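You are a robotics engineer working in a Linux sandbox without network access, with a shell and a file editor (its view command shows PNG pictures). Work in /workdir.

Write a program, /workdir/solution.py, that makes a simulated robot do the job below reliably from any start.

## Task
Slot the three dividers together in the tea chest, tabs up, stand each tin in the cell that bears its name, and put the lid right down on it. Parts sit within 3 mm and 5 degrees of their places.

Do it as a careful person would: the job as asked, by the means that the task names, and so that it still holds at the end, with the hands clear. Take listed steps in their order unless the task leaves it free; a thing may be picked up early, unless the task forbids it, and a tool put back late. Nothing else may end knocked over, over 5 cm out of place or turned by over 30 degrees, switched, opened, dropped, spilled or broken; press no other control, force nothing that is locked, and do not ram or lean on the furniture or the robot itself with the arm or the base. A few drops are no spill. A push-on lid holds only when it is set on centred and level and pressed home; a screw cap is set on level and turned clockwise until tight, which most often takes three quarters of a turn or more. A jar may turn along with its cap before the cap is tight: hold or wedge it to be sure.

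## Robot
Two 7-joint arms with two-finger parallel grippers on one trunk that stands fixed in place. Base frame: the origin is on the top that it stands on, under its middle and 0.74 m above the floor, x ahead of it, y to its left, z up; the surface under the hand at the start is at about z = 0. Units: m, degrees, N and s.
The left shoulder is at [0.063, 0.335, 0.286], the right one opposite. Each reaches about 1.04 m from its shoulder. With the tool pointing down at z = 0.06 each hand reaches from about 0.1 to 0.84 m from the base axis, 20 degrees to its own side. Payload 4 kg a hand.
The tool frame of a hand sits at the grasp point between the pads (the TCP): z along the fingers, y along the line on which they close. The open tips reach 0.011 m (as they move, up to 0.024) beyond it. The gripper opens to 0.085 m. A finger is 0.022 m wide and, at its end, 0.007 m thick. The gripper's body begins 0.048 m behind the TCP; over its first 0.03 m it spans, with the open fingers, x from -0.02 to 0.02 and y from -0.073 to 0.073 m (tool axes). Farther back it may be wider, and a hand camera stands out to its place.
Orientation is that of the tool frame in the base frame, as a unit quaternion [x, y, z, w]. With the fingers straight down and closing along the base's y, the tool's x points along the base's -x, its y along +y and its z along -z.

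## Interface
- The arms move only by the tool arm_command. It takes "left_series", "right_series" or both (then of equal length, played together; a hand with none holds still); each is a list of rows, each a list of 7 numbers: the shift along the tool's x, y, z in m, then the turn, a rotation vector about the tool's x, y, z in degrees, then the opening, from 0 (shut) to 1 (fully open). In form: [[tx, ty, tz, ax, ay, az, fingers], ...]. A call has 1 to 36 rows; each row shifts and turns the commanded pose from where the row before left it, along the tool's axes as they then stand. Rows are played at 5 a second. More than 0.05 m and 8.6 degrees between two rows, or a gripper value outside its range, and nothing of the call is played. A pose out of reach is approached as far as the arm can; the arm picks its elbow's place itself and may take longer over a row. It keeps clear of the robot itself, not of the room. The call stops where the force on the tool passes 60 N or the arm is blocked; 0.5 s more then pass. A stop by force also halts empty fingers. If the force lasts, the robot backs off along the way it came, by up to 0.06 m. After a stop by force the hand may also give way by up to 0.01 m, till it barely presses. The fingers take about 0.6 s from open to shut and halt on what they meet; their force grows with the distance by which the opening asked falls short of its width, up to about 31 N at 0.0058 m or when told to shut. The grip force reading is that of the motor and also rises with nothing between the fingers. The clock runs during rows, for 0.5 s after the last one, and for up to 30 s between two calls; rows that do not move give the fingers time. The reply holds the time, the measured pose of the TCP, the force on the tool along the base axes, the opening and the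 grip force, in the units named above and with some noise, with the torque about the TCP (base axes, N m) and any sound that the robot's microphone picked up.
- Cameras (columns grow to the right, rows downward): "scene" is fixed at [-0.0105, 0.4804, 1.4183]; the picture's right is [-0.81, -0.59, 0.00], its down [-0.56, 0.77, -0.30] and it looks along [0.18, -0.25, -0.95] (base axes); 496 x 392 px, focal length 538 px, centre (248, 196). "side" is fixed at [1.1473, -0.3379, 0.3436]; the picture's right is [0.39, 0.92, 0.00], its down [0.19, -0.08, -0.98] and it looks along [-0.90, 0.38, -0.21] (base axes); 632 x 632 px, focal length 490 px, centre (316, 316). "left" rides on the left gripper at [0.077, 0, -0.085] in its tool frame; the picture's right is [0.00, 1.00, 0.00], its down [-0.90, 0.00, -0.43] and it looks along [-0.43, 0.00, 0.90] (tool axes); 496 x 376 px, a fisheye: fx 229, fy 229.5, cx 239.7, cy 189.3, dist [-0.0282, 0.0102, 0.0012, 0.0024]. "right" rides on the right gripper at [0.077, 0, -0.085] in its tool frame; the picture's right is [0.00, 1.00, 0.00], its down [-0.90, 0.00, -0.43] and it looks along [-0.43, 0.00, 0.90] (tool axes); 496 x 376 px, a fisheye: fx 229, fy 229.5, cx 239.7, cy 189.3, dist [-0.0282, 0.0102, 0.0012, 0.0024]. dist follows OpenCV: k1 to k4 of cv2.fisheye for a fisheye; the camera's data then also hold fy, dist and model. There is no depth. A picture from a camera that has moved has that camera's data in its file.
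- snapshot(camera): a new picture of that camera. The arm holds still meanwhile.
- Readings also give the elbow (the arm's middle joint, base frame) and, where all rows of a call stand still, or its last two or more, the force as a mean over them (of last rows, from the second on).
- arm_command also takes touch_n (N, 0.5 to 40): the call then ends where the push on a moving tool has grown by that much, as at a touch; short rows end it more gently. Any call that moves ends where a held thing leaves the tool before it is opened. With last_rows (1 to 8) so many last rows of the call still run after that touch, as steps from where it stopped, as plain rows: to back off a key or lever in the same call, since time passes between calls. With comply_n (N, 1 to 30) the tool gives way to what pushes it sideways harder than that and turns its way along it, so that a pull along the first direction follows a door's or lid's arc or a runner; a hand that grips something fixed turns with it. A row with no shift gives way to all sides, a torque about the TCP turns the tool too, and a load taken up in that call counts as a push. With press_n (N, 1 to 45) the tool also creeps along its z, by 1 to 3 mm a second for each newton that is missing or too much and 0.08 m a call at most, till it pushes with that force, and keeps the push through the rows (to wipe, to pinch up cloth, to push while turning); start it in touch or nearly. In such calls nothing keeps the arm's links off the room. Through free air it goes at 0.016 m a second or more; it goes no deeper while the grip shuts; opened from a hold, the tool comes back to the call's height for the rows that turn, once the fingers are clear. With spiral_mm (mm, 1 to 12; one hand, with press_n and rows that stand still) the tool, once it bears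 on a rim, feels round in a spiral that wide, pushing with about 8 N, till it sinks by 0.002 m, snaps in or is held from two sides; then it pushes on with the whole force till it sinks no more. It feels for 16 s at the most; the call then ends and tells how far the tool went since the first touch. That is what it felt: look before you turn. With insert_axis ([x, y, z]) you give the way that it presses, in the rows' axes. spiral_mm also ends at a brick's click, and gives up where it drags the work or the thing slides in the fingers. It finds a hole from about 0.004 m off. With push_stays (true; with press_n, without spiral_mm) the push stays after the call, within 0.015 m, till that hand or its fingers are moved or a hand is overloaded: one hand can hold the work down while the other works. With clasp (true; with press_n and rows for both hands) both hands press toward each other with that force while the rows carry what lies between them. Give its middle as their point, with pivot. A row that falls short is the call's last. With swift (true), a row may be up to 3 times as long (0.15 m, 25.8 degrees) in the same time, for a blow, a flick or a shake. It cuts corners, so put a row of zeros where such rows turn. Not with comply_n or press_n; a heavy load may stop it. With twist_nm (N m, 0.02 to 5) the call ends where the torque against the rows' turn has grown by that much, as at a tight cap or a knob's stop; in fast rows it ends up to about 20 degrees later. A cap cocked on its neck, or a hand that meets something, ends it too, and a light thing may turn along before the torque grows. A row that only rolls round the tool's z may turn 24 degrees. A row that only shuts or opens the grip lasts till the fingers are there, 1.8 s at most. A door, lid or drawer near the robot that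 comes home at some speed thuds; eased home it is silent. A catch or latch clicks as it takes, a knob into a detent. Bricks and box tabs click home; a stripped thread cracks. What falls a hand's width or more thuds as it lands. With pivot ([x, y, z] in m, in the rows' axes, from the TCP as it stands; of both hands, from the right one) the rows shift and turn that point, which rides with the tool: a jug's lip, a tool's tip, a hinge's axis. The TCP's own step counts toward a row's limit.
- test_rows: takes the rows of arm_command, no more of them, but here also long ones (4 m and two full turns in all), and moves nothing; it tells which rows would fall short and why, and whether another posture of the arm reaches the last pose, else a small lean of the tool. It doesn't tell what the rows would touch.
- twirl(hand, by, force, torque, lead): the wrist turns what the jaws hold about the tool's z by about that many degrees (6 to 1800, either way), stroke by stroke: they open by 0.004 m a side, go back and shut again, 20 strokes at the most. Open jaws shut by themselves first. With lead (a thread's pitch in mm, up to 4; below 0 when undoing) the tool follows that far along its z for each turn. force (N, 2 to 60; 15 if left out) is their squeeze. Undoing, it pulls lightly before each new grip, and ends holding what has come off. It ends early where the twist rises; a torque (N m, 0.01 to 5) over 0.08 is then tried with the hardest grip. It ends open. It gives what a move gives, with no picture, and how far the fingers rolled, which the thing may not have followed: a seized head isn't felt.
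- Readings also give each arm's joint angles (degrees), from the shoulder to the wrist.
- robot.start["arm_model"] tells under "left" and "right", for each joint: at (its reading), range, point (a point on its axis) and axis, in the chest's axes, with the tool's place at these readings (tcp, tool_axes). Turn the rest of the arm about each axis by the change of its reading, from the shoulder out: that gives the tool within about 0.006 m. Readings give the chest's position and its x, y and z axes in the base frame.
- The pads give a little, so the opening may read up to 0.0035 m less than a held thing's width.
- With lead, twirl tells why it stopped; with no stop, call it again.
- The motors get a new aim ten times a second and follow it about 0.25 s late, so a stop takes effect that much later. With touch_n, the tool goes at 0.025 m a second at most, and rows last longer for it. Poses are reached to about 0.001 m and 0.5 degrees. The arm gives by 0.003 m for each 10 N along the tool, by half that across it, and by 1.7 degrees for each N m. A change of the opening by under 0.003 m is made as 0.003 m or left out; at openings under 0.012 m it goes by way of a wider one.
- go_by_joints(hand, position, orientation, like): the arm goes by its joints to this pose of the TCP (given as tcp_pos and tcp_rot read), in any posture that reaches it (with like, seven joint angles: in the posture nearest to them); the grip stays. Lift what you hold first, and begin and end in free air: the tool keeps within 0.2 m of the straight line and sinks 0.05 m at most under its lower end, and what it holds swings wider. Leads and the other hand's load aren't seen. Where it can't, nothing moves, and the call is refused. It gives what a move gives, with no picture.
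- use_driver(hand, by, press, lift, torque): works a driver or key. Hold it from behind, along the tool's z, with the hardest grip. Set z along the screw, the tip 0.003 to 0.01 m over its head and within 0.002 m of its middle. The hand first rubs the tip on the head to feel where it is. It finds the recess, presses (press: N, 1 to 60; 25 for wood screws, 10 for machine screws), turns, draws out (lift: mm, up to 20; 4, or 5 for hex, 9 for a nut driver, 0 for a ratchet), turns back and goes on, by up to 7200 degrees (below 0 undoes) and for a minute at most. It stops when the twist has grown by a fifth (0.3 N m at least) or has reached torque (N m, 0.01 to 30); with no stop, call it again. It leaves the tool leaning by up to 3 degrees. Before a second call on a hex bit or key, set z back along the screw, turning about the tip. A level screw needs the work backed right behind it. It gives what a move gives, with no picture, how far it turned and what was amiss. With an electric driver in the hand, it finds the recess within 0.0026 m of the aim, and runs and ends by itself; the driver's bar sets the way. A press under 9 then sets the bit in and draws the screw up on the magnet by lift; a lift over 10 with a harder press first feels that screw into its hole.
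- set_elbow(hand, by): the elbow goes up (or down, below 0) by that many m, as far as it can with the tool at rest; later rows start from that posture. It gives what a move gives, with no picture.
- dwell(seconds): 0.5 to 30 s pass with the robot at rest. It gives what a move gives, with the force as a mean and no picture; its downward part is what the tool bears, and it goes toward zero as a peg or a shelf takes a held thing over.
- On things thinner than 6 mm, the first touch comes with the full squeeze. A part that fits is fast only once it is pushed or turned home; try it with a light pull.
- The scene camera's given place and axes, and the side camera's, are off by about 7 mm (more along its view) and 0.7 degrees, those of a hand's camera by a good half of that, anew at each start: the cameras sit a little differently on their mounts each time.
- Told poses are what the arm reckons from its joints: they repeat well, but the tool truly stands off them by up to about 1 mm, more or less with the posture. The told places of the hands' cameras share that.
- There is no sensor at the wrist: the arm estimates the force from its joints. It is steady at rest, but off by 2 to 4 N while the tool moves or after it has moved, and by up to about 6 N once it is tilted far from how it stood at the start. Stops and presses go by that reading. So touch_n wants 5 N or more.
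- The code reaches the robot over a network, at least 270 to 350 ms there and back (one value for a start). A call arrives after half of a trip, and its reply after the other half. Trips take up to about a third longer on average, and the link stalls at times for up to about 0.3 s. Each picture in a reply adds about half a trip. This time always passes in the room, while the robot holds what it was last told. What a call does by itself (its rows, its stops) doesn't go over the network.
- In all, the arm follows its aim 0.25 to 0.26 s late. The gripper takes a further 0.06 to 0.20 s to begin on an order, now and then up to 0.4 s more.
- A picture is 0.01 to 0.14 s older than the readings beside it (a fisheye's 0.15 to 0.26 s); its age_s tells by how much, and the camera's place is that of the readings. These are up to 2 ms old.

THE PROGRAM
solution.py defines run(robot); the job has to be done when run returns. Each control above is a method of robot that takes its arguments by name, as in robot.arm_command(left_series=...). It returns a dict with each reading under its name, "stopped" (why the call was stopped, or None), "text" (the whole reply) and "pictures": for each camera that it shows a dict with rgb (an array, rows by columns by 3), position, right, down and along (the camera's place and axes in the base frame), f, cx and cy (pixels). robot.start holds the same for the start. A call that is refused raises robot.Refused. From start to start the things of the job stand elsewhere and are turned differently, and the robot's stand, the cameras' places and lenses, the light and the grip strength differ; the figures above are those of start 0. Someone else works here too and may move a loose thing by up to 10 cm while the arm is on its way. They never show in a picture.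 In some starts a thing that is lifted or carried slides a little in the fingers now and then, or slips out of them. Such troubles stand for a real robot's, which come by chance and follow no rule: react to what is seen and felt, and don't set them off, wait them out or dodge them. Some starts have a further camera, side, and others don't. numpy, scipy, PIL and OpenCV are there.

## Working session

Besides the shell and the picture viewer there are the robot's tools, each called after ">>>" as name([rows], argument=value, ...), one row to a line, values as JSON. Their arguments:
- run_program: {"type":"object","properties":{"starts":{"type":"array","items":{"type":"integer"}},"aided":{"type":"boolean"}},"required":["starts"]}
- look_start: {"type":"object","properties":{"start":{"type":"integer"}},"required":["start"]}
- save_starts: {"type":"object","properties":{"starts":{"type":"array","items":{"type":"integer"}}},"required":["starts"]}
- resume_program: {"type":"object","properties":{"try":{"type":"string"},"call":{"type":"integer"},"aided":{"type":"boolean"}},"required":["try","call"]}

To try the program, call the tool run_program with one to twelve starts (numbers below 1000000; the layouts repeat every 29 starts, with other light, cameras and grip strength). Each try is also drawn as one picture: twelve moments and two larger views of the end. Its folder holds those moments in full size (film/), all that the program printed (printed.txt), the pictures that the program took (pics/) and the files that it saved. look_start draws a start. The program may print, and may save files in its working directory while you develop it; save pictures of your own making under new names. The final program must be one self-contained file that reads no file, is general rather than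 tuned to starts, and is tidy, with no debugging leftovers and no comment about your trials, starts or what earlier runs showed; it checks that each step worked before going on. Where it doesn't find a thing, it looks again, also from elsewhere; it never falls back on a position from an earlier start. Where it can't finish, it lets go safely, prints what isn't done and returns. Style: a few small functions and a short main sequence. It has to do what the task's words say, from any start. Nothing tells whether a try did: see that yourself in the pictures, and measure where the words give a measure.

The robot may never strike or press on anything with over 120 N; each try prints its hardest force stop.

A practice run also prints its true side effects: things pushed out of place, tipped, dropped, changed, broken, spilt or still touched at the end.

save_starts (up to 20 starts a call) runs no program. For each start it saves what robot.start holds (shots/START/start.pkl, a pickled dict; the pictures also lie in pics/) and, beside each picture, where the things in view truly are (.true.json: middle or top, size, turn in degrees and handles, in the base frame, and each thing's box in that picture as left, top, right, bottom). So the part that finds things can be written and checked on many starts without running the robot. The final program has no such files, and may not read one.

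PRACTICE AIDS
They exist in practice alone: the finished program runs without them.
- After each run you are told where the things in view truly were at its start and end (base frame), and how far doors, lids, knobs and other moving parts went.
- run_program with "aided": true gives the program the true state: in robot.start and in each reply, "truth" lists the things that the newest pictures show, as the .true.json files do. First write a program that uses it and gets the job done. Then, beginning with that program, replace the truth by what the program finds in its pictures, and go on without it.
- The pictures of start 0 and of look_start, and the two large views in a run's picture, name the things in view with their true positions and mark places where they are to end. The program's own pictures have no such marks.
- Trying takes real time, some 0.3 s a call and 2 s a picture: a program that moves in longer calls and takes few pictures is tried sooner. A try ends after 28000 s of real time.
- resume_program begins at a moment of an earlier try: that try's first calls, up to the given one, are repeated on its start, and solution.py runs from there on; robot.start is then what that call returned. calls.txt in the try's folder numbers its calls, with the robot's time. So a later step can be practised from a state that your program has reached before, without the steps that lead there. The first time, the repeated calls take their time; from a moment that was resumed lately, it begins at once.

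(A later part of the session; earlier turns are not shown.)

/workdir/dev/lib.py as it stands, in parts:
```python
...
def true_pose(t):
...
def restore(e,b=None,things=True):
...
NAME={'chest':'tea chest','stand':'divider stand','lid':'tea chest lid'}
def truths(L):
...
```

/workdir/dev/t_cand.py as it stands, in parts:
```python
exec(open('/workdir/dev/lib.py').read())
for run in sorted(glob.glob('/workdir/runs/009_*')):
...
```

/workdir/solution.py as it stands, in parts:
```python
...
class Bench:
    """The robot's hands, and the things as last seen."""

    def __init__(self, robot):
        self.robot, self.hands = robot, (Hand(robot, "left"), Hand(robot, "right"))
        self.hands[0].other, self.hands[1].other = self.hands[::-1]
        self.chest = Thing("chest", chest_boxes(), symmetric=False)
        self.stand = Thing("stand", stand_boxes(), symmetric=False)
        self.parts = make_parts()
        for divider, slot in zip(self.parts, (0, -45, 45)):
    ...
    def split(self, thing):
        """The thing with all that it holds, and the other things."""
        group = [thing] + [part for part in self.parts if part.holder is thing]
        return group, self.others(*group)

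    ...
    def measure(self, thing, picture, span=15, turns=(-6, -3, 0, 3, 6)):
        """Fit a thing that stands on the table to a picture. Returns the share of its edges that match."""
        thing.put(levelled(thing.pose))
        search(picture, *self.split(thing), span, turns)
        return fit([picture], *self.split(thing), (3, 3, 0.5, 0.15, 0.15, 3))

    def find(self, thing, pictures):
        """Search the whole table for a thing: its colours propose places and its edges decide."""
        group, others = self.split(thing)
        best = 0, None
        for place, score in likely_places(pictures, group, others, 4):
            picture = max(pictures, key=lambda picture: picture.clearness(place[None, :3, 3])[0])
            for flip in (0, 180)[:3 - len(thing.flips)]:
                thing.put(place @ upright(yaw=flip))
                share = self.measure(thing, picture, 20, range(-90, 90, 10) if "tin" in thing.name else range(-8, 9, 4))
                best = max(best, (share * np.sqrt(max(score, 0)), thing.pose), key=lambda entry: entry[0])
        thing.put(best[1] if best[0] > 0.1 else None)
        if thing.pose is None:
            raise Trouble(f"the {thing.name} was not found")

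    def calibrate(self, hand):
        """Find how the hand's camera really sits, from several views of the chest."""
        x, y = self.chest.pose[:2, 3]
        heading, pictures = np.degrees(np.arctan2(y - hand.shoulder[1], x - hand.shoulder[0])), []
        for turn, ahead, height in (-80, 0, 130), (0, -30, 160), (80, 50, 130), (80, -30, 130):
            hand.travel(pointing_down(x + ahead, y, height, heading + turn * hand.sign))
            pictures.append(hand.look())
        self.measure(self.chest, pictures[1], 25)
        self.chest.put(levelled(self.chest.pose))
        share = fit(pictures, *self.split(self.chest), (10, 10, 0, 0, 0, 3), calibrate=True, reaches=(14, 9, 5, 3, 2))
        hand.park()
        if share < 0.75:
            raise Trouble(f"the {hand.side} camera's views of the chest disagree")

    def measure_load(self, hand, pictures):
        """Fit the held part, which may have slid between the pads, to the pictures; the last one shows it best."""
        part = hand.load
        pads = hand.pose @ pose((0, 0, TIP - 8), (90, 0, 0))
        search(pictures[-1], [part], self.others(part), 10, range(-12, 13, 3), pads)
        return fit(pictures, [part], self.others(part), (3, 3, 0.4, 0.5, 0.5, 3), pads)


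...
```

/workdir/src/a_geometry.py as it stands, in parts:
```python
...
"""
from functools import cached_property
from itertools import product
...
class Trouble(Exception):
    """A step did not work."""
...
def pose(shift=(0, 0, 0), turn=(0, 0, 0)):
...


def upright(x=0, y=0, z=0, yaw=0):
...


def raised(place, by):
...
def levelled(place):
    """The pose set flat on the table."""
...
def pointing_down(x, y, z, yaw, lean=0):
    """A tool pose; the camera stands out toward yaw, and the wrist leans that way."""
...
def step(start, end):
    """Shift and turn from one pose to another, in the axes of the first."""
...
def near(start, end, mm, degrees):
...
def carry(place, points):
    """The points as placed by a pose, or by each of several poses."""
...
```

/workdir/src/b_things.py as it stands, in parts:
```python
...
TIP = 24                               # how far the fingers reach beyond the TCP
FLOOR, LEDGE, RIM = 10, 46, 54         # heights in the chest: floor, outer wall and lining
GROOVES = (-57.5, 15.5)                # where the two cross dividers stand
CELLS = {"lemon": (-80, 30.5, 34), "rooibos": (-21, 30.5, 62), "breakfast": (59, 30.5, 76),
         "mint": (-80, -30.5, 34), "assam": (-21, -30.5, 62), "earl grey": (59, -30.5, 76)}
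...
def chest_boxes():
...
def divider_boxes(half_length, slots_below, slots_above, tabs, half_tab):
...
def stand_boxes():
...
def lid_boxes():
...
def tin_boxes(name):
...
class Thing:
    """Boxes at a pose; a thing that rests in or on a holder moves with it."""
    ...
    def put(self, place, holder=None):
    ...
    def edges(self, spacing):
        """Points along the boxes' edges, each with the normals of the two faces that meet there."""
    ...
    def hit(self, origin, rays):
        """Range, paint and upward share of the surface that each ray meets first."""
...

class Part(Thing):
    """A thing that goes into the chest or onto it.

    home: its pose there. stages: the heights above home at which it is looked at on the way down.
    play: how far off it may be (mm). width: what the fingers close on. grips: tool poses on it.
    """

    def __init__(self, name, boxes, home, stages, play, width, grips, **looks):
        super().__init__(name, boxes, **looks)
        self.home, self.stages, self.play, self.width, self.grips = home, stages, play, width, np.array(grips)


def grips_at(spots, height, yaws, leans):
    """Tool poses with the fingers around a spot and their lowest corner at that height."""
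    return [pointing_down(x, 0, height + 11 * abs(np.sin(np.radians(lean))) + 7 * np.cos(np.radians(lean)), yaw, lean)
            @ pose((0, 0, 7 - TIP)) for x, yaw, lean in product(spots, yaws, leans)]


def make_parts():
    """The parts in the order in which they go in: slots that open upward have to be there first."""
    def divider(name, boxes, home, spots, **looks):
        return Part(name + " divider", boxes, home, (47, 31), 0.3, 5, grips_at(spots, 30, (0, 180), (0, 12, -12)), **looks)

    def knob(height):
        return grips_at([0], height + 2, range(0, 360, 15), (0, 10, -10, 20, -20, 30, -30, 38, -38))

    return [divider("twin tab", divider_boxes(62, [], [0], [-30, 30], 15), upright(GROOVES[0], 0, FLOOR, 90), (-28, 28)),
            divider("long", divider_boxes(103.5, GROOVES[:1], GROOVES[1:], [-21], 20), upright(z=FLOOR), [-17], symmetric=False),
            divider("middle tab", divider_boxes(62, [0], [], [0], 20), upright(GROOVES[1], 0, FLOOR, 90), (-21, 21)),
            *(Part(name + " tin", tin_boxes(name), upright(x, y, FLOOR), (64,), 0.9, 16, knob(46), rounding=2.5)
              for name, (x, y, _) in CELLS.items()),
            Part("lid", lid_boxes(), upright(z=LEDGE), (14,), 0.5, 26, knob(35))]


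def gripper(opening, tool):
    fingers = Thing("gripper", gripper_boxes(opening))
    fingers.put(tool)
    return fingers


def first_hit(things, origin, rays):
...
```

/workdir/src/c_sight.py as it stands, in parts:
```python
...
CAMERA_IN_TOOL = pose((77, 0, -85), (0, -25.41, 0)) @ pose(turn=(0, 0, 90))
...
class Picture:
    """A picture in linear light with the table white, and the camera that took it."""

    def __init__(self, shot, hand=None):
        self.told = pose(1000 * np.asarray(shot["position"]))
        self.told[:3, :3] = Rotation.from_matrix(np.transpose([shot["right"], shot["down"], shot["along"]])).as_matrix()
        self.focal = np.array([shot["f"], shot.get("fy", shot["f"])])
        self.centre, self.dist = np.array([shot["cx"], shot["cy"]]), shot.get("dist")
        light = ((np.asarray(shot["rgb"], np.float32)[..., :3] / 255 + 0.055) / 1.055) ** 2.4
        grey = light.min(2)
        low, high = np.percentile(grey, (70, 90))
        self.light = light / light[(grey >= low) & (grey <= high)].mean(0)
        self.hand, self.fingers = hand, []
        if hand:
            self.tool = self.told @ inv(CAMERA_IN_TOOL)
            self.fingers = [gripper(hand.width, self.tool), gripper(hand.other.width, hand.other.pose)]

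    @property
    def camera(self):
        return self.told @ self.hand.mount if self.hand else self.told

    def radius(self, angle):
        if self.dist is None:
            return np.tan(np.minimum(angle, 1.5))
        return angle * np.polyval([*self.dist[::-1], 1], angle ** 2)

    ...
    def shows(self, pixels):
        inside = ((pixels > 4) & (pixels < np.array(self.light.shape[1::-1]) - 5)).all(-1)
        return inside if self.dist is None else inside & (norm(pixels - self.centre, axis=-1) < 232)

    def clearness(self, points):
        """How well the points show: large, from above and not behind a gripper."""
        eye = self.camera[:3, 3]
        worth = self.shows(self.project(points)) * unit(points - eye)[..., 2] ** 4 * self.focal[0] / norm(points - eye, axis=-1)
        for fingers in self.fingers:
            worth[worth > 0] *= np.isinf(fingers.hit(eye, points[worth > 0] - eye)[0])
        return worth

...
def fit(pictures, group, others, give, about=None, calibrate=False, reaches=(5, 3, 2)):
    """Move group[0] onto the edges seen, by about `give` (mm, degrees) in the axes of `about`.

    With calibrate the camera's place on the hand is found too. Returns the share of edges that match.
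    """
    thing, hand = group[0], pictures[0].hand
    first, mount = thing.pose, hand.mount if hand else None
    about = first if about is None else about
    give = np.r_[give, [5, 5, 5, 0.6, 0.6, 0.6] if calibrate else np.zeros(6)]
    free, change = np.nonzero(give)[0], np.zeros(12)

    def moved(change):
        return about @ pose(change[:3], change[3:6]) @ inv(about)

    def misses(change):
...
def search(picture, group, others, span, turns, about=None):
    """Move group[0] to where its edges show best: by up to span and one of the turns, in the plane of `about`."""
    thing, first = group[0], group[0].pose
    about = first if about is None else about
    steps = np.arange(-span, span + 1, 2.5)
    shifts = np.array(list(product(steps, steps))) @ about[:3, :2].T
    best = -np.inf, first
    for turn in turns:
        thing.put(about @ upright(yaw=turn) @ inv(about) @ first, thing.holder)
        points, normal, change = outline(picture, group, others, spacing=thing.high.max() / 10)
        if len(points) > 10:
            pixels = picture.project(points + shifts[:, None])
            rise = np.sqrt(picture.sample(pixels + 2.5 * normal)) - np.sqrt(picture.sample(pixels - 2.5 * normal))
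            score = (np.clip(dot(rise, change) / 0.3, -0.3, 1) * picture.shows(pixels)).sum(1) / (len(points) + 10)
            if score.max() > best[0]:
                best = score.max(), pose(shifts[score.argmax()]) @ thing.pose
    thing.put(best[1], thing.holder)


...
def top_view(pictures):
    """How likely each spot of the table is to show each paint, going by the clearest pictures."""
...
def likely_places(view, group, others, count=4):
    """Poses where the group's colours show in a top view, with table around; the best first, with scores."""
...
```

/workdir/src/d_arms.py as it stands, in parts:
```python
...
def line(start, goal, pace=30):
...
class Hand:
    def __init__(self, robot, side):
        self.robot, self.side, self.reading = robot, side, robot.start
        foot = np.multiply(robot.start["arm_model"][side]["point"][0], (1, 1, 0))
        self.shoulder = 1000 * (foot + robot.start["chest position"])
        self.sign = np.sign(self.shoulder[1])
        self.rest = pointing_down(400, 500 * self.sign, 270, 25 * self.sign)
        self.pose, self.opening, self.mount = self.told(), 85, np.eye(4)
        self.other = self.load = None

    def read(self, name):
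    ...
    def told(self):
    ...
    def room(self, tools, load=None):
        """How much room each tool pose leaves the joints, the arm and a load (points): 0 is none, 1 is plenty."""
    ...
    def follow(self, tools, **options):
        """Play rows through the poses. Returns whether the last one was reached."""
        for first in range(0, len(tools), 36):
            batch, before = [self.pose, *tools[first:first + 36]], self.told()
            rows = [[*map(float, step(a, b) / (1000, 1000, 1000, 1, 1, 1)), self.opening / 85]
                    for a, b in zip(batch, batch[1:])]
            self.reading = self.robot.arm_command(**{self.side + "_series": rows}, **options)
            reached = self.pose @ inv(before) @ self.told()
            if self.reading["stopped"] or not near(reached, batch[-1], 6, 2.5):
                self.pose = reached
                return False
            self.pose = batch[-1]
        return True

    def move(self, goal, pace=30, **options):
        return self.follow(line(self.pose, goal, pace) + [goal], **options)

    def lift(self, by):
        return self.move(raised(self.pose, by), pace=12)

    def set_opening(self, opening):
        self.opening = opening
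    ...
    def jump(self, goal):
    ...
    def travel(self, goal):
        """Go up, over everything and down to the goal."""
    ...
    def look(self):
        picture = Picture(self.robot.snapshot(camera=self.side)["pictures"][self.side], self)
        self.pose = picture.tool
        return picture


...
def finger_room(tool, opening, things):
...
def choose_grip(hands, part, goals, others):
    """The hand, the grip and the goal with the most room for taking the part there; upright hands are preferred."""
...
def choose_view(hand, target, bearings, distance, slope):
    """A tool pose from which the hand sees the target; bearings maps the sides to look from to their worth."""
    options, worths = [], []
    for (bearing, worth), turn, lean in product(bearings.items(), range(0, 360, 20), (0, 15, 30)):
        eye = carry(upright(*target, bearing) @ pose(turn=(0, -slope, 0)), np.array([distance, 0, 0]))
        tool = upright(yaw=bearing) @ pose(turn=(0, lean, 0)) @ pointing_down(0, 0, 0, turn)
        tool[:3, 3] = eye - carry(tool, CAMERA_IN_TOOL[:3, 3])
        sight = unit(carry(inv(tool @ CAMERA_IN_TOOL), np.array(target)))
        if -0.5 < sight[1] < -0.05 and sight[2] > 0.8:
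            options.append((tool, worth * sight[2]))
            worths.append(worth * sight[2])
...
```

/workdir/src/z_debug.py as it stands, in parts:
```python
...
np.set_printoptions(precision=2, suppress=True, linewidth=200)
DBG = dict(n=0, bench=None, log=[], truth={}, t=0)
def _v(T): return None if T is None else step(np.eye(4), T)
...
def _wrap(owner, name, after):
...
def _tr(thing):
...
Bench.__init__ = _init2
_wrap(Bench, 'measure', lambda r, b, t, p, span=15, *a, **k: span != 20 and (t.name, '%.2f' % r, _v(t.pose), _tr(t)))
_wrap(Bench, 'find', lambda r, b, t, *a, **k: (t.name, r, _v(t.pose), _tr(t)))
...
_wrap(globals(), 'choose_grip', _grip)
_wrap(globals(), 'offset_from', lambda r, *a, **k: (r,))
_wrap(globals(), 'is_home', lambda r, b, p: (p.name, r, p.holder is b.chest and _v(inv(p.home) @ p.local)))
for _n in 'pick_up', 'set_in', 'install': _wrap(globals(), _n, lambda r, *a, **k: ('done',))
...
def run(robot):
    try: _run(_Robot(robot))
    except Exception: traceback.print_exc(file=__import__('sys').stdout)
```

```bash
cd /workdir; python - <<'E'
s=open('src/b_things.py').read()
a=s.index('class Part(Thing)'); b=s.index('def gripper(opening')
s=s[:a]+'''class Part(Thing):
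    """A thing that goes into the chest or onto it.

    home: its pose there. entry: its poses on the way in, from home. play: how far off the first of
    them it may be. width: what the fingers close on. grips: tool poses on it.
    """

    def __init__(self, name, boxes, home, entry, play, width, grips, **looks):
        super().__init__(name, boxes, **looks)
        self.home, self.entry, self.play, self.width, self.grips = home, entry, play, width, np.array(grips)
        self.kind = name.split()[-1]


def grips_at(spots, height, yaws, leans):
    """Tool poses with the fingers around a spot and their lowest corner at that height."""
    return [pointing_down(x, 0, height + 11 * abs(np.sin(np.radians(lean))) + 7 * np.cos(np.radians(lean)), yaw, lean)
            @ pose((0, 0, 7 - TIP)) for x, yaw, lean in product(spots, yaws, leans)]


def make_divider(name, half_length, layout, home, spots, **looks):
    """A divider goes in with one end low, which slides to its wall before the other end follows."""
    pitch = (0, -np.degrees(2.5 / half_length), 0)
    entry = [pose((1.6, 0, 50), pitch), pose((1.6, 0, 36), pitch), pose((-1, 0, 36), pitch), pose((-0.5, 0, 31))]
    return Part(name + " divider", divider_boxes(half_length, *layout), home, entry, 1.2, 5,
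                grips_at(spots, 30, (0, 180), (0, 12, -12)), **looks)


def make_parts():
    """The parts in the order in which they go in: slots that open upward have to be there first."""
    def knob(height):
        return grips_at([0], height + 2, range(0, 360, 15), (0, 10, -10, 20, -20, 30, -30, 38, -38))

    return [make_divider("twin tab", 62, ([], [0], [-30, 30], 15), upright(GROOVES[0], 0, FLOOR, 90), (-28, 28)),
            make_divider("long", 103.5, (GROOVES[:1], GROOVES[1:], [-21], 20), upright(z=FLOOR), [-17], symmetric=False),
            make_divider("middle tab", 62, ([0], [], [0], 20), upright(GROOVES[1], 0, FLOOR, 90), (-21, 21)),
            *(Part(name + " tin", tin_boxes(name), upright(x, y, FLOOR), [upright(z=66)], 1.3, 16, knob(46), rounding=2.5)
              for name, (x, y, _) in CELLS.items()),
            Part("lid", lid_boxes(), upright(z=LEDGE), [upright(z=18)], 1.0, 26, knob(35))]


'''+s[b:]
open('src/b_things.py','w').write(s)

s=open('src/c_sight.py').read()
s=s.replace('''        self.hand, self.fingers = hand, []
        if hand:
            self.tool = self.told @ inv(CAMERA_IN_TOOL)
            self.fingers = [gripper(hand.width, self.tool), gripper(hand.other.width, hand.other.pose)]

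    @property
    def camera(self):
        return self.told @ self.hand.mount if self.hand else self.told

    def radius(self, angle):
        if self.dist is None:
            return np.tan(np.minimum(angle, 1.5))
        return angle''','''        self.hand, self.tool = hand, self.told @ inv(CAMERA_IN_TOOL)
        self.fingers = [gripper(hand.width, self.tool), gripper(hand.other.width, hand.other.pose)]
        self.loads = [copy(each.load) for each in (hand, hand.other) if each.load]
        for load in self.loads:
            load.put(load.pose)

    @property
    def camera(self):
        return self.told @ self.hand.mount

    def radius(self, angle):
        return angle''')
s=s.replace("def __init__(self, shot, hand=None):","def __init__(self, shot, hand):")
s=s.replace('''shot.get("fy", shot["f"])''','shot["fy"]').replace('shot.get("dist")','shot["dist"]')
s=s.replace('''return inside if self.dist is None else inside & (norm''','return inside & (norm')
s=s.replace('''        for fingers in self.fingers:
            worth[worth > 0] *= np.isinf(fingers.hit(''','''        for cover in self.fingers + self.loads:
            worth[worth > 0] *= np.isinf(cover.hit(''')
s=s.replace("not behind a gripper.","not behind a gripper or its load.")
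s=s.replace("first, mount = thing.pose, hand.mount if hand else None","first, mount = thing.pose, hand.mount")
s=s.replace('''.sum(1) / (len(points) + 10)
''','''.sum(1) / (len(points) + 10)
            score -= 0.03 * (norm(shifts, axis=1) / (span + 1) + abs(turn) / (max(turns) + 1))
''')
open('src/c_sight.py','w').write(s)
s=open('src/a_geometry.py').read()
s=s.replace("from functools","from copy import copy\nfrom functools")
open('src/a_geometry.py','w').write(s)

s=open('src/d_arms.py').read()
s=s.replace('''            reached = self.pose @ inv(before) @ self.told()
            if self.reading["stopped"] or not near(reached, batch[-1], 6, 2.5):
                self.pose = reached
                return False
            self.pose = batch[-1]
        return True
''','''            reached = self.pose @ inv(before) @ self.told()
            arrived = not self.reading["stopped"] and near(reached, batch[-1], 6, 2.5)
            self.pose = batch[-1] if arrived else reached
            self.check_load()
            if not arrived:
                return False
        return True

    def check_load(self):
        if self.load and self.width < self.load.width / 2:
            part, self.load = self.load, None
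            part.put(None)
            raise Trouble(f"the {part.name} slipped out of the fingers")
''')
s=s.replace('''        picture = Picture(self.robot.snapshot(camera=self.side)["pictures"][self.side], self)
''','''        picture = Picture(self.robot.snapshot(camera=self.side)["pictures"][self.side], self)
''')
s=s.replace("-0.5 < sight[1] < -0.05","-0.42 < sight[1] < -0.05")
open('src/d_arms.py','w').write(s)
E
cat > src/e_bench.py <<'E'
# ---------------------------------------------------------------- knowing where things are

SEEN = 0.5                                               # the share of a thing's edges that has to match
VIEWS = (300, 560, 80), (170, 160, 0), (460, 140, 0)     # x, y and yaw from which the left hand sees its half


class Bench:
    """The robot's hands, and the things as last seen."""

    def __init__(self, robot):
        self.robot, self.hands = robot, (Hand(robot, "left"), Hand(robot, "right"))
        self.hands[0].other, self.hands[1].other = self.hands[::-1]
        self.chest = Thing("chest", chest_boxes(), symmetric=False)
        self.stand = Thing("stand", stand_boxes(), symmetric=False)
        self.parts, self.surveys = make_parts(), 0
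        for divider, slot in zip(self.parts, (0, -45, 45)):
            divider.holder, divider.local = self.stand, upright(0, slot, 6)

    def others(self, *things):
        return [thing for thing in (self.chest, self.stand, *self.parts) if thing not in things and thing.pose is not None]

    def split(self, thing):
        """The thing with all that it holds, and the other things."""
        group = [thing] + [part for part in self.parts if part.holder is thing]
        return group, self.others(*group)

    def park(self):
        for hand in sorted(self.hands, key=lambda hand: hand.load is not None):
            hand.park()

    def survey(self):
        """Pictures of the whole table, each time from somewhat different places."""
        shift, turn = ((0, 0), (45, 20), (20, -25))[self.surveys % 3]
        self.surveys, pictures = self.surveys + 1, []
        self.park()
        for hand in self.hands:
            for x, y, yaw in VIEWS:
                hand.travel(pointing_down(x + shift, y * hand.sign, 270, (yaw + turn) * hand.sign))
                pictures.append(hand.look())
            hand.park()
        return pictures

    def look_at(self, spot):
        """A close picture of a spot, by the nearest free hand."""
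        hand = min(self.hands, key=lambda hand: (hand.load is not None, norm(spot - hand.shoulder)))
        hand.other.park()
        hand.travel(choose_view(hand, spot + (0, 0, 30), dict.fromkeys(range(0, 360, 45), 1), 230, 78))
        return hand.look()

    def measure(self, thing, picture, span=15, turns=range(-6, 7, 3)):
        """Fit a thing that stands on the table to a picture. Returns the share of its edges that match."""
        thing.put(levelled(thing.pose))
        search(picture, *self.split(thing), span, turns)
        return fit([picture], *self.split(thing), (3, 3, 0.5, 0.15, 0.15, 3))

    def find(self, thing, pictures):
        """Search the whole table for a thing: its colours propose places and its edges decide."""
        turns, guesses = range(-90, 91, 10) if "tin" in thing.name else range(-20, 21, 5), []
        places = likely_places(top_view(pictures), *self.split(thing))
        for (place, score), flip in product(places, (0, 180)[:3 - len(thing.flips)]):
            if score > places[0][1] / 3:
                thing.put(place @ upright(yaw=flip))
                picture = max(pictures, key=lambda picture: picture.clearness(carry(place, thing.edges(25)[0])).mean())
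                share = self.measure(thing, picture, 25, turns)
                guesses.append(((share + 0.1) * np.sqrt(score), share, thing.pose))
        for _, share, place in sorted(guesses, key=lambda guess: -guess[0])[:3]:
            thing.put(place)
            if share > SEEN or self.measure(thing, self.look_at(place[:3, 3]), 25, turns) > SEEN:
                return
        thing.put(None)
        raise Trouble(f"the {thing.name} was not found")

    def take_stock(self):
        """Find everything anew that stands on the table."""
        pictures = self.survey()
        things = [thing for thing in (self.chest, self.parts[-1], self.stand, *self.parts[3:-1]) if thing.holder is None]
        for thing in things:
            thing.put(None)
        for thing in things:
            self.find(thing, pictures)
            for hand in self.hands:
                if not hand.calibrated:
                    self.calibrate(hand)

    def calibrate(self, hand):
        """Find how the hand's camera really sits, from several views of the chest."""
        x, y = self.chest.pose[:2, 3]
        heading, pictures = np.degrees(np.arctan2(y - hand.shoulder[1], x - hand.shoulder[0])), []
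        hand.other.park()
        for turn, ahead, height in (-80, 0, 130), (0, -30, 160), (80, 50, 130), (80, -30, 130):
            hand.travel(pointing_down(x + ahead, y, height, heading + turn * hand.sign))
            pictures.append(hand.look())
        hand.mount = np.eye(4)
        self.measure(self.chest, pictures[1], 25)
        self.chest.put(levelled(self.chest.pose))
        share = fit(pictures, *self.split(self.chest), (10, 10, 0, 0, 0, 3), calibrate=True, reaches=(14, 9, 5, 3, 2))
        hand.calibrated = share > 0.75
        if not hand.calibrated:
            hand.mount = np.eye(4)
            raise Trouble(f"the {hand.side} camera's views of the chest disagree")

    def measure_load(self, hand, pictures, slid=True):
        """Fit the held part, which may have slid between the pads, to the pictures; the last one shows it best."""
        part = hand.load
        pads = hand.pose @ pose((0, 0, TIP - 8), (90, 0, 0))
        if slid:
            search(pictures[-1], [part], self.others(part), 10, range(-12, 13, 3), pads)
        return fit(pictures, [part], self.others(part), (3 if slid else 0.5, 3, 0.5, 0.5, 1, 3), pads)


E
cat > src/f_job.py <<'E'
# ---------------------------------------------------------------- the job

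def goals_of(part, holder, home):
    return [holder.pose @ home @ upright(yaw=flip) for flip in part.flips]


def pick_up(bench, part):
    """Measure the part from close by, grip it and lift it."""
    base = part.holder or part
    bench.park()
    hand, grip, _ = choose_grip(bench.hands, part, goals_of(part, bench.chest, part.home), bench.others(part))
    planned, hand.opening = part.pose, part.width + 16
    hand.travel(raised(part.pose @ grip, 55))
    picture = hand.look()
    if bench.measure(base, picture, 20, range(-12, 13, 3)) < SEEN or not near(planned, part.pose, 25, 15):
        raise Trouble(f"the {base.name} is not where it was")
    if base is not part:
        fit([picture], [part], bench.others(part), (3, 0.5, 0, 0, 0, 0.5))
    hand.move(raised(part.pose @ grip, 35))
    if not hand.move(part.pose @ grip, pace=4, touch_n=8):
        raise Trouble(f"something is in the way of the {part.name}")
    hand.set_opening(0)
    if abs(hand.width - part.width) > 3.5:
        raise Trouble(f"the grip missed the {part.name}")
    hand.load = part
    part.put(hand.pose @ inv(grip), hand)
    if not hand.lift(45):
        raise Trouble(f"the {part.name} did not come up")


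def watch(hand, goal):
    """Bring the other hand's camera to where it sees the held part's long side above the goal."""
    across = np.degrees(np.arctan2(goal[1, 1], goal[0, 1]))
    bearings = {across + side + off: np.cos(np.radians(off)) for side in (0, 180) for off in range(-48, 49, 12)}
    hand.other.travel(choose_view(hand.other, carry(goal, np.array([0, 0, 60])), bearings, 280, 45))


def look_at_load(bench, hand, slid=True):
    """Measure the chest and the held part, with both cameras unless it is a tin."""
    part, pictures = hand.load, [hand.look()]
    if part.kind != "lid" and bench.measure(bench.chest, pictures[0]) < SEEN:
        raise Trouble("the chest is not where it was")
    if part.kind != "tin":
        pictures.append(hand.other.look())
        chest = bench.chest.pose
        if bench.measure(bench.chest, pictures[1]) < SEEN:
            raise Trouble("the other hand does not see the chest")
        if part.kind == "divider":
            pictures[1].told = chest @ inv(bench.chest.pose) @ pictures[1].told
            bench.chest.put(chest)
    if part.kind == "lid":
        bench.measure_load(hand, pictures[:1], slid)
        share = fit(pictures[1:], [part], bench.others(part), (2, 2, 1, 0.3, 0.3, 1))
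    else:
        share = bench.measure_load(hand, pictures, slid)
    if share < 0.35:
        raise Trouble(f"the {part.name} is not seen in the hand")


def misfit(part, goal):
    """How far the part's underside is from where the goal has it: sideways, and the least and most in height."""
    corners = np.array(list(product(*zip(part.low.min(0)[:2], part.high.max(0)[:2]), [0])))
    off = carry(inv(goal) @ part.pose, corners) - corners
    return abs(off[:, :2]).max(), off[:, 2].min(), off[:, 2].max()


def set_in(bench, hand):
    """Line the held part up over its home and lower it; where it is caught, lift it and look again."""
    part = hand.load
    goals = goals_of(part, bench.chest, part.home)
    rooms = [min(hand.room((goal @ inv(part.local))[None])[0], finger_room(goal @ inv(part.local), part.width + 8, bench.others(part)))
             for goal in goals]
    home = inv(bench.chest.pose) @ goals[np.argmax(rooms)]

    def tool(place):
        return bench.chest.pose @ home @ place @ inv(part.local)

    hand.travel(tool(raised(part.entry[0], 20)))
    if part.kind != "tin":
        watch(hand, bench.chest.pose @ home)
    for _ in range(12):
        look_at_load(bench, hand)
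        sideways, lowest, highest = misfit(part, bench.chest.pose @ home @ part.entry[0])
        if sideways > part.play or max(-lowest, highest) > 1.5:
            hand.move(raised(tool(part.entry[0]), max(lowest, 0)), pace=5)
            hand.move(tool(part.entry[0]), pace=4, touch_n=6)
            continue
        way = [hand.pose, *map(tool, part.entry[1:]), tool(upright(z=3))]
        if hand.follow([row for a, b in zip(way, way[1:]) for row in line(a, b, 3)], touch_n=6):
            hand.move(tool(upright(z=-2)), pace=1, touch_n=6)
        look_at_load(bench, hand, slid=False)
        if misfit(part, bench.chest.pose @ home)[2] < 2:
            return
        hand.lift(part.entry[0][2, 3] + 3 - misfit(part, bench.chest.pose @ home)[1])
    raise Trouble(f"the {part.name} does not go in")


def let_go(hand, holder):
    part, hand.load = hand.load, None
    part.put(part.pose, holder)
    hand.set_opening(part.width + 9)
    hand.lift(55)


def is_home(bench, part):
    if part.holder is not bench.chest or part.pose is None:
        return False
    return any(sideways < 4.5 and highest < 2.5
               for sideways, _, highest in (misfit(part, goal) for goal in goals_of(part, bench.chest, part.home)))


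def install(bench, part):
    if part.holder not in bench.hands:
        pick_up(bench, part)
    hand = part.holder
    set_in(bench, hand)
    if part.kind == "lid":
        hand.follow([hand.pose] * 10, press_n=14)
    let_go(hand, bench.chest)
    picture = hand.look()
    if part.kind != "lid":
        bench.measure(bench.chest, picture)
    fit([picture], [part], bench.others(part), (0.7, 0.7, 0.3, 0.2, 0.2, 0.5))
    if not is_home(bench, part):
        raise Trouble(f"the {part.name} is not in its place")


def run(robot):
    bench, sure, troubles = Bench(robot), False, 0
    for hand in bench.hands:
        hand.jump(hand.rest)
    while troubles < 3:
        try:
            if not sure:
                bench.take_stock()
            for part in bench.parts:
                if not is_home(bench, part):
                    install(bench, part)
            break
        except Trouble as trouble:
            print(trouble)
            troubles += 1
    bench.park()
    print("not done:", [part.name for part in bench.parts if not is_home(bench, part)])
E
python - <<'E'
s=open('/workdir/src/d_arms.py').read()
s=s.replace("self.other = self.load = None","self.other = self.load = self.calibrated = None")
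open('/workdir/src/d_arms.py','w').write(s)
s=open('/workdir/src/z_debug.py').read()
s=s.replace("DBG = dict(","""_stdout = print
def print(*a, loud=False, **k):
    with open('log.txt', 'a') as f: _stdout(*a, file=f)
    if loud or (len(a) and (isinstance(a[0], Exception) or str(a[0]).startswith('not done'))): _stdout('#%d t%.0f' % (DBG['n'], DBG['t']), *a)
DBG = dict(""")
s=s.replace("span=15, *a, **k: span != 20","span=15, *a, **k: True")
s=s.replace("_wrap(globals(), 'offset_from', lambda r, *a, **k: (r,))","_wrap(globals(), 'misfit', lambda r, p, g: __import__('sys')._getframe(2).f_code.co_name == 'set_in' and (np.array(r), step(g, p.pose)))")
s=s.replace("_wrap(globals(), 'is_home', lambda r, b, p: (p.name, r, p.holder is b.chest and _v(inv(p.home) @ p.local)))","_wrap(globals(), 'is_home', lambda r, b, p: __import__('sys')._getframe(2).f_code.co_name == 'install' and (p.name, r, p.holder is b.chest and _v(inv(p.home) @ p.local), _tr(p)))")
s=s.replace("traceback.print_exc(file=__import__('sys').stdout)","print(traceback.format_exc()[-900:], loud=True)")
open('/workdir/src/z_debug.py','w').write(s)
E
dev/build.sh; sed -i 's/^class Far:.*/class Far: width=85; pose=upright(0,0,5000); load=None/' dev/lib.py
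cat > dev/t_find.py <<'E'
exec(open('/workdir/dev/lib.py').read())
class Close(Exception): pass
def la(s,spot): raise Close(spot)
Bench.look_at=la
for run in sorted(glob.glob('/workdir/runs/%s*'%sys.argv[1])):
    L=load(run.split('/')[-1]); T=truths(L); E=[e for e in L.values() if e['cam']!='scene'][:int(sys.argv[2])]; b,by=restore(E[0])
    pics=[picture(e,b) for e in E]
    out=[]; t0=time.time()
    for t in (b.chest,b.parts[-1],b.stand,*b.parts[3:-1]):
        P=true_pose(T[NAME.get(t.name,t.name)]); m=''
        try: b.find(t,pics)
        except Close: m='?'
        d=step(P,t.pose); out.append('%s%s %.0f %.0f'%(t.name[:5],m,norm(d[:2]),(d[5]+90)%180-90 if t is not b.chest else d[5]))
        if norm(d[:2])>30: t.put(P)
    print(run[-2:],' | '.join(out),'%.0fs'%(time.time()-t0),flush=True)
E
python dev/t_find.py 009 4
```

```text
1059 solution.py
29 chest 5 -0 | lid 7 1 | stand 6 0 | lemon 4 0 | rooib 3 1 | break 5 0 | mint  4 -1 | assam 6 0 | earl  5 -0 19s
31 chest 5 0 | lid 5 -0 | stand 4 0 | lemon 1 1 | rooib 2 1 | break 1 0 | mint  2 1 | assam 2 0 | earl  3 -1 22s
32 chest 1 0 | lid 6 -0 | stand 8 -0 | lemon 2 -1 | rooib 1 -0 | break 1 -0 | mint  2 -0 | assam 1 1 | earl  1 -0 23s
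37 chest 9 0 | lid 8 1 | stand 9 0 | lemon 4 -1 | rooib 7 -1 | break 5 -0 | mint  6 -1 | assam 5 -0 | earl  7 0 18s
38 chest 3 0 | lid 5 -0 | stand 5 -0 | lemon 7 -0 | rooib 4 1 | break 8 1 | mint  5 0 | assam 6 1 | earl  5 1 22s
40 chest 5 0 | lid 7 -0 | stand 8 0 | lemon 7 -1 | rooib 13 -1 | break 7 0 | mint  8 2 | assam 8 -1 | earl  8 1 21s
41 chest 3 1 | lid 3 1 | stand 3 0 | lemon 7 2 | rooib 9 1 | break 5 -1 | mint  6 -0 | assam 3 1 | earl  10 1 22s
43 chest 6 -1 | lid 5 -1 | stand 6 -0 | lemon 3 -0 | rooib 3 1 | break 4 0 | mint  3 -1 | assam 4 -0 | earl  2 0 20s
45 chest 5 -0 | lid 4 0 | stand 5 1 | lemon 3 -0 | rooib 2 -1 | break 5 0 | mint  6 -1 | assam 3 0 | earl  3 0 19s
50 chest 4 1 | lid 4 1 | stand 4 0 | lemon 2 2 | rooib 2 -0 | break 4 -0 | mint  3 0 | assam 3 0 | earl  3 -0 23s
55 chest 1 -0 | lid 1 0 | stand 3 0 | lemon 9 -0 | rooib 2 0 | break 7 -0 | mint  6 -1 | assam 6 -0 | earl  2 -0 26s
56 chest 3 0 | lid 5 -0 | stand 5 -0 | lemon 4 0 | rooib 4 0 | break 3 -0 | mint  2 -0 | assam 4 0 | earl  3 -1 21s
```

>>> run_program(starts=[5,0,3,14], aided=true)

```text
start 5: the program ran to its end; ended at 443 s after 149 calls; force stops 0; side effects: none; picture: runs/010_start5/film.png
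truly, at the start (base frame, m): tea chest middle [0.308, -0.011, 0.027], turned 86.0 degrees; mint tin middle [0.348, 0.27, 0.031], turned 119.0 degrees; assam tin middle [0.475, 0.244, 0.031], turned -17.0 degrees; earl grey tin middle [0.157, 0.098, 0.031], turned -81.0 degrees; lemon tin middle [0.485, 0.039, 0.031], turned -44.0 degrees; rooibos tin middle [0.366, 0.184, 0.031], turned 89.0 degrees; breakfast tin middle [0.468, 0.457, 0.031], turned -100.0 degrees; twin tab divider middle [0.312, -0.227, 0.035], turned 171.0 degrees; long divider middle [0.319, -0.182, 0.035], turned 171.0 degrees; middle tab divider middle [0.305, -0.271, 0.035], turned 171.0 degrees; tea chest lid middle [0.38, -0.387, 0.028], turned 0.0 degrees; divider stand middle [0.312, -0.227, 0.011], turned 81.0 degrees
truly, at the end (base frame, m): tea chest middle [0.308, -0.011, 0.027], turned 86.0 degrees; mint tin middle [0.348, 0.27, 0.031], turned 119.0 degrees; assam tin middle [0.475, 0.244, 0.031], turned -17.0 degrees; earl grey tin middle [0.157, 0.098, 0.031], turned -81.0 degrees; lemon tin middle [0.54, 0.164, 0.031], turned -1.0 degrees; rooibos tin middle [0.366, 0.184, 0.031], turned 89.0 degrees; breakfast tin middle [0.468, 0.457, 0.031], turned -100.0 degrees; twin tab divider middle [0.304, -0.069, 0.039], turned 176.0 degrees; long divider middle [0.307, -0.011, 0.039], turned 86.0 degrees; middle tab divider middle [0.309, 0.004, 0.039], turned 176.0 degrees; tea chest lid middle [0.38, -0.387, 0.028], turned 0.0 degrees; divider stand middle [0.312, -0.225, 0.011], turned 81.0 degrees; mug middle [0.06, -0.55, 0.048], turned -140.0 degrees; mug middle [0.06, 0.55, 0.048], turned -140.0 degrees
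#125 t354 the lemon tin is not seen in the hand
#131 t373 the lemon tin slipped out of the fingers
#149 t443 there is no room for the hands
#149 t443 not done: ['lemon tin', 'rooibos tin', 'breakfast tin', 'mint tin', 'assam tin', 'earl grey tin', 'lid']

start 0: the program ran to its end; ended at 442 s after 147 calls; force stops 0; side effects: tc lemon is still touched; picture: runs/010_start0/film.png
truly, at the start (base frame, m): tea chest middle [0.267, 0.061, 0.027], turned 86.0 degrees; mint tin middle [0.07, 0.437, 0.031], turned -166.0 degrees; assam tin middle [0.364, 0.367, 0.031], turned 121.0 degrees; earl grey tin middle [0.124, 0.124, 0.031], turned -140.0 degrees; lemon tin middle [0.447, 0.256, 0.031], turned -176.0 degrees; rooibos tin middle [0.186, 0.281, 0.031], turned -58.0 degrees; breakfast tin middle [0.409, 0.481, 0.031], turned -148.0 degrees; twin tab divider middle [0.246, -0.149, 0.035], turned 178.0 degrees; long divider middle [0.247, -0.104, 0.035], turned 178.0 degrees; middle tab divider middle [0.244, -0.194, 0.035], turned 178.0 degrees; tea chest lid middle [0.322, -0.343, 0.028], turned 166.0 degrees; divider stand middle [0.246, -0.149, 0.011], turned 88.0 degrees
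truly, at the end (base frame, m): tea chest middle [0.267, 0.061, 0.027], turned 86.0 degrees; mint tin middle [0.07, 0.437, 0.031], turned -166.0 degrees; assam tin middle [0.364, 0.367, 0.031], turned 121.0 degrees; earl grey tin middle [0.124, 0.124, 0.031], turned -140.0 degrees; lemon tin middle [0.399, 0.499, 0.224], turned -155.0 degrees; rooibos tin middle [0.186, 0.281, 0.031], turned -58.0 degrees; breakfast tin middle [0.409, 0.481, 0.031], turned -148.0 degrees; twin tab divider middle [0.263, 0.003, 0.039], turned 176.0 degrees; long divider middle [0.267, 0.061, 0.039], turned 86.0 degrees; middle tab divider middle [0.268, 0.077, 0.039], turned 176.0 degrees; tea chest lid middle [0.322, -0.343, 0.028], turned 166.0 degrees; mug middle [0.01, -0.5, 0.048], turned -140.0 degrees
#118 t345 the lemon tin is not seen in the hand
#133 t386 there is no room for the hands
#147 t442 there is no room for the hands
#147 t442 not done: ['lemon tin', 'rooibos tin', 'breakfast tin', 'mint tin', 'assam tin', 'earl grey tin', 'lid']

start 3: the program ran to its end; ended at 505 s after 224 calls; force stops 0; side effects: tc under is still touched; picture: runs/010_start3/film.png
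truly, at the start (base frame, m): tea chest middle [0.288, -0.065, 0.027], turned -80.0 degrees; mint tin middle [0.468, -0.45, 0.031], turned 123.0 degrees; assam tin middle [0.282, -0.266, 0.031], turned 178.0 degrees; earl grey tin middle [0.46, -0.227, 0.031], turned -60.0 degrees; lemon tin middle [0.191, -0.249, 0.031], turned -34.0 degrees; rooibos tin middle [0.553, -0.292, 0.031], turned -66.0 degrees; breakfast tin middle [0.247, -0.415, 0.031], turned 45.0 degrees; twin tab divider middle [0.296, 0.148, 0.035], turned 1.0 degrees; long divider middle [0.297, 0.103, 0.035], turned 1.0 degrees; middle tab divider middle [0.296, 0.193, 0.035], turned 1.0 degrees; tea chest lid middle [0.295, 0.385, 0.028], turned 62.0 degrees; mug middle [0.59, -0.6, 0.048], turned 40.0 degrees; divider stand middle [0.296, 0.148, 0.011], turned -89.0 degrees
truly, at the end (base frame, m): tea chest middle [0.287, -0.065, 0.027], turned -80.0 degrees; mint tin middle [0.468, -0.45, 0.031], turned 123.0 degrees; assam tin middle [0.282, -0.266, 0.031], turned 178.0 degrees; earl grey tin middle [0.46, -0.227, 0.031], turned -60.0 degrees; lemon tin middle [0.191, -0.249, 0.031], turned -34.0 degrees; rooibos tin middle [0.553, -0.292, 0.031], turned -66.0 degrees; breakfast tin middle [0.247, -0.415, 0.031], turned 45.0 degrees; twin tab divider middle [0.376, 0.488, 0.235], turned 24.0 degrees; long divider middle [0.297, 0.103, 0.035], turned 1.0 degrees; middle tab divider middle [0.296, 0.193, 0.035], turned 1.0 degrees; tea chest lid middle [0.295, 0.385, 0.028], turned 62.0 degrees; mug middle [0.59, 0.5, 0.048], turned 40.0 degrees; mug middle [0.59, -0.6, 0.048], turned 40.0 degrees
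#90 t209 the twin tab divider does not go in
#156 t355 the twin tab divider does not go in
#222 t493 the twin tab divider does not go in
#224 t505 not done: ['twin tab divider', 'long divider', 'middle tab divider', 'lemon tin', 'rooibos tin', 'breakfast tin', 'mint tin', 'assam tin', 'earl grey tin', 'lid']

start 14: the program ran to its end; ended at 469 s after 162 calls; force stops 0; side effects: tc lemon is still touched; picture: runs/010_start14/film.png
truly, at the start (base frame, m): tea chest middle [0.341, -0.004, 0.027], turned 168.0 degrees; mint tin middle [0.136, 0.39, 0.031], turned 81.0 degrees; assam tin middle [0.456, 0.194, 0.031], turned 43.0 degrees; earl grey tin middle [0.16, 0.108, 0.031], turned -175.0 degrees; lemon tin middle [0.291, 0.174, 0.031], turned 100.0 degrees; rooibos tin middle [0.181, 0.292, 0.031], turned -1.0 degrees; breakfast tin middle [0.418, 0.431, 0.031], turned -32.0 degrees; twin tab divider middle [0.433, -0.214, 0.035], turned -173.0 degrees; long divider middle [0.427, -0.169, 0.035], turned -173.0 degrees; middle tab divider middle [0.439, -0.258, 0.035], turned -173.0 degrees; tea chest lid middle [0.414, -0.397, 0.028], turned 165.0 degrees; divider stand middle [0.433, -0.214, 0.011], turned 97.0 degrees
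truly, at the end (base frame, m): tea chest middle [0.397, 0.013, 0.027], turned 168.0 degrees; mint tin middle [0.136, 0.39, 0.031], turned 81.0 degrees; assam tin middle [0.456, 0.194, 0.031], turned 43.0 degrees; earl grey tin middle [0.16, 0.108, 0.031], turned -175.0 degrees; lemon tin middle [0.399, 0.497, 0.231], turned -155.0 degrees; rooibos tin middle [0.181, 0.292, 0.031], turned -1.0 degrees; breakfast tin middle [0.418, 0.431, 0.031], turned -32.0 degrees; twin tab divider middle [0.453, 0.0, 0.039], turned -103.0 degrees; long divider middle [0.397, 0.013, 0.039], turned 167.0 degrees; middle tab divider middle [0.382, 0.017, 0.039], turned -102.0 degrees; tea chest lid middle [0.414, -0.397, 0.028], turned 165.0 degrees; divider stand middle [0.433, -0.213, 0.011], turned 98.0 degrees; mug middle [0.06, -0.55, 0.048], turned -140.0 degrees; mug middle [0.06, 0.55, 0.048], turned -140.0 degrees
#24 t69 the left camera's views of the chest disagree
#140 t398 the lemon tin is not seen in the hand
#161 t464 the stand was not found
#162 t469 not done: ['lemon tin', 'rooibos tin', 'breakfast tin', 'mint tin', 'assam tin', 'earl grey tin', 'lid']
```

```bash
cd /workdir; cut -c1-250 runs/010_start5/log.txt | sed -n '/^#11[3-9] /,/^#132/p' | head -50; echo; cut -c1-200 runs/010_start3/log.txt | sed -n '/choose_grip/,/^#52 /p' | head -70
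```

```text
#113 t330 L arm 2 [485.4  40.   71.8] F [0.0, -0.3, 2.2] w16.0 q [ 26  44 -13  90  12  47  -2]  
#114 t333 L arm 7 [485.3  39.3 115.9] F [0.8, -1.1, 1.5] w16.0 q [ 26  40 -14  88  11  53  -1]  
    pick_up done (0.6s)
#115 t338 L arm 19 [271.9 -89.2 167.8] F [-0.4, -1.8, 1.8] w16.0 q [ 44  33 -29  94  18  58  15]  
#116 snap left
    measure chest 0.85 [308.5  -10.11   0.4   -0.13  -0.04  86.22] true [308. -11.] z0 yaw 86.0 tilt 0 (0.5s)
    measure_load lemon tin 0.60 in hand [ 1.59  0.52 -2.28  0.31 -1.82 -1.66] true [272. -90.] z96 yaw -96.0 tilt 0 (0.1s)
    misfit [ 2.27 15.67 16.9 ] [-1.48 -0.85 16.29  0.13  1.92 -1.77] (0.0s)
#117 t341 L arm 5 [271.  -90.2 167.7] F [0.0, -0.3, 0.4] w16.0 q [ 46  34 -28  92  18  61  12]  
#118 t343 L arm 7 [271.6 -90.1 151.7] F [0.2, -0.8, 0.6] w16.0 q [ 46  35 -28  93  19  58  12] {'touch_n': 6} 
#119 snap left
    measure chest 0.80 [308.86 -10.3    0.17  -0.2   -0.08  86.1 ] true [308. -11.] z0 yaw 86.0 tilt 0 (0.5s)
    measure_load lemon tin 0.60 in hand [  2.92   0.58  -4.47  -0.08 -12.31  -2.16] true [272. -89.] z80 yaw -94.0 tilt 2 (0.1s)
    misfit [13.11 -4.06  2.43] [-12.7   -0.96  -0.82  -0.26  10.58  -0.31] (0.0s)
#120 t347 L arm 8 [270.  -91.8 153.9] F [1.4, -0.6, 0.0] w16.0 q [ 53  41 -25  82  21  73  10]  
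#121 t348 L arm 4 [270.  -91.8 154. ] F [1.4, -0.6, 0.2] w16.0 q [ 53  41 -25  82  21  73  10] {'touch_n': 6} 
#122 snap left
    measure chest 0.86 [308.8  -10.43  -0.04  -0.28  -0.15  86.07] true [308. -11.] z0 yaw 86.0 tilt 0 (0.6s)
    measure_load lemon tin 0.56 in hand [ -5.79   1.84 -12.01  -0.25 -14.24  -2.69] true [271. -83.] z80 yaw -94.0 tilt 13 (0.1s)
    misfit [11.67 -7.23 -6.06] [-11.46  -1.19  -6.64  -0.16   1.72  -0.47] (0.0s)
#123 t352 L arm 6 [269.9 -82.4 160.5] F [-0.9, -1.3, -0.9] w16.0 q [ 53  40 -24  82  21  75  10]  
#124 t354 L arm 4 [270.  -82.5 160.5] F [-0.9, -1.3, -1.2] w16.0 q [ 53  40 -24  82  21  75  10] {'touch_n': 6} 
#125 snap left
    measure chest 0.87 [308.74 -10.41  -0.1   -0.21  -0.17  86.08] true [308. -11.] z0 yaw 86.0 tilt 0 (0.6s)
    measure_load lemon tin 0.33 in hand [ -4.66   1.44 -13.39  -0.75 -20.51  -1.9 ] true [270. -73.] z87 yaw -93.0 tilt 14 (0.1s)
   TROUBLE in set_in the lemon tin is not seen in the hand
the lemon tin is not seen in the hand
#126 t361 L arm 25 [400.6 498.  273.8] F [-1.2, -1.8, 0.0] w16.0 q [-17  12  11 100  -2  68   4]  
#127 t364 L arm 14 [345.7 558.4 274.1] F [0.2, -0.8, 0.3] w16.0 q [-18  10  25 102  -4  68 -56]  
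#128 snap left
#129 t370 L arm 18 [214.7 159.3 269.2] F [0.1, -0.4, -0.4] w16.0 q [ 27  -8 -18 121  -3  67 -63]  
#130 snap left
#131 t373 L arm 12 [504.5 139.4 272.1] F [-1.3, -0.5, 1.8] w0.0 q [ 17  26 -10  80   5  74 -47]  !! heard: thud stopped in row 12 (left hand): the held thing left the tool; the commanded pose is now the measured one
the lemon tin slipped out of the fingers
#132 t377 L arm 14 [399.9 499.8 271.9] F [-0.8, 0.2, 1.8] w85.1 q [-25  12   2 100  -1  68   3]  

    choose_grip twin tab divider left [278.23 -41.15  60.22  41.94   0.01   0.     0.  ] -> [394.01 -61.08  64.    71.17   0.    -0.     0.  ] (0.0s)
#35 t119 L arm 18 [266.6 146.7 115.9] F [-1.5, 1.0, -0.5] w20.3 q [ 28  16 -15 132   7  32 -50]  
#36 snap left
    measure stand 0.80 [297.33 147.43   0.19   0.02   0.04   0.77] true [296. 148.] z0 yaw -89.0 tilt 0 (0.6s)
#37 t122 L arm 4 [268.6 147.5  96.3] F [-2.9, 1.3, 0.0] w20.3 q [ 29  19 -15 134  11  28 -54]  
#38 t125 L arm 12 [268.7 148.   60.6] F [-1.6, 1.3, 1.5] w20.3 q [ 33  25 -11 136  15  19 -58] {'touch_n': 8} 
#39 t126 L arm 2 [268.8 147.9  60.8] F [-1.7, 1.2, 1.6] w4.8 q [ 33  25 -11 136  15  19 -58]  
#40 t129 L arm 7 [268.8 147.8 105.7] F [-1.2, -0.5, 0.7] w4.8 q [ 28  18 -16 133  10  30 -53]  
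    pick_up done (0.7s)
#41 t133 L arm 18 [249.1 -14.7 133.1] F [-1.4, -0.1, -0.9] w4.8 q [ 52  25 -16 112  13  44 -85]  
#42 t138 R arm 19 [ 365.  -116.1  215.3] F [-1.8, -1.4, -0.5] w85.1 q [  15   14    5  118  -39   55 -125]  
#43 snap left
    measure chest 0.96 [289.27 -65.83   0.09  -0.1   -0.1  -79.71] true [288. -65.] z0 yaw -80.0 tilt 0 (0.5s)
#44 snap right
    measure chest 0.96 [287.79 -66.6   -0.57  -0.11   0.08 -79.87] true [288. -65.] z0 yaw -80.0 tilt 0 (0.5s)
    measure_load twin tab divider 0.51 in hand [-1.59 -0.01  1.35 -0.17  6.05 -0.51] true [277.  -9.] z77 yaw 10.0 tilt 2 (0.3s)
    misfit [ 4.05 11.82 24.4 ] [-3.69 -0.99 18.11  0.3   5.81 -0.76] (0.0s)
#45 t142 L arm 6 [248.6 -14.1 124. ] F [-1.9, 0.1, 0.1] w4.8 q [ 59  25 -11 114  20  41 -95]  
#46 t144 L arm 6 [248.7 -14.1 112.4] F [-2.4, 0.1, 0.8] w4.8 q [ 60  27 -10 115  20  39 -96] {'touch_n': 6} 
#47 snap left
    measure chest 0.97 [289.25 -65.97  -0.    -0.15  -0.06 -79.71] true [288. -65.] z0 yaw -80.0 tilt 0 (0.5s)
#48 snap right
    measure chest 0.96 [287.8  -66.63  -0.57  -0.12   0.05 -79.9 ] true [288. -65.] z0 yaw -80.0 tilt 0 (0.5s)
    measure_load twin tab divider 0.49 in hand [-2.63 -0.16  5.14 -0.57 13.27 -0.68] true [279.  -8.] z54 yaw 11.0 tilt 8 (0.3s)
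    misfit [ 5.44 -7.71  8.32] [-4.92  0.26  0.3   0.59  7.4  -0.02] (0.0s)
#49 t148 L arm 6 [247.5 -14.5 108.2] F [-1.9, -1.4, -0.9] w4.8 q [  71   27   -4  118   30   37 -109]  
#50 t150 L arm 4 [247.4 -14.3 108.1] F [-1.9, -1.3, -0.9] w4.8 q [  71   27   -4  118   30   37 -109] {'touch_n': 6} 
#51 snap left
    measure chest 0.98 [289.22 -65.81   0.03  -0.1   -0.03 -79.69] true [288. -65.] z0 yaw -80.0 tilt 0 (0.7s)
#52 snap right
```

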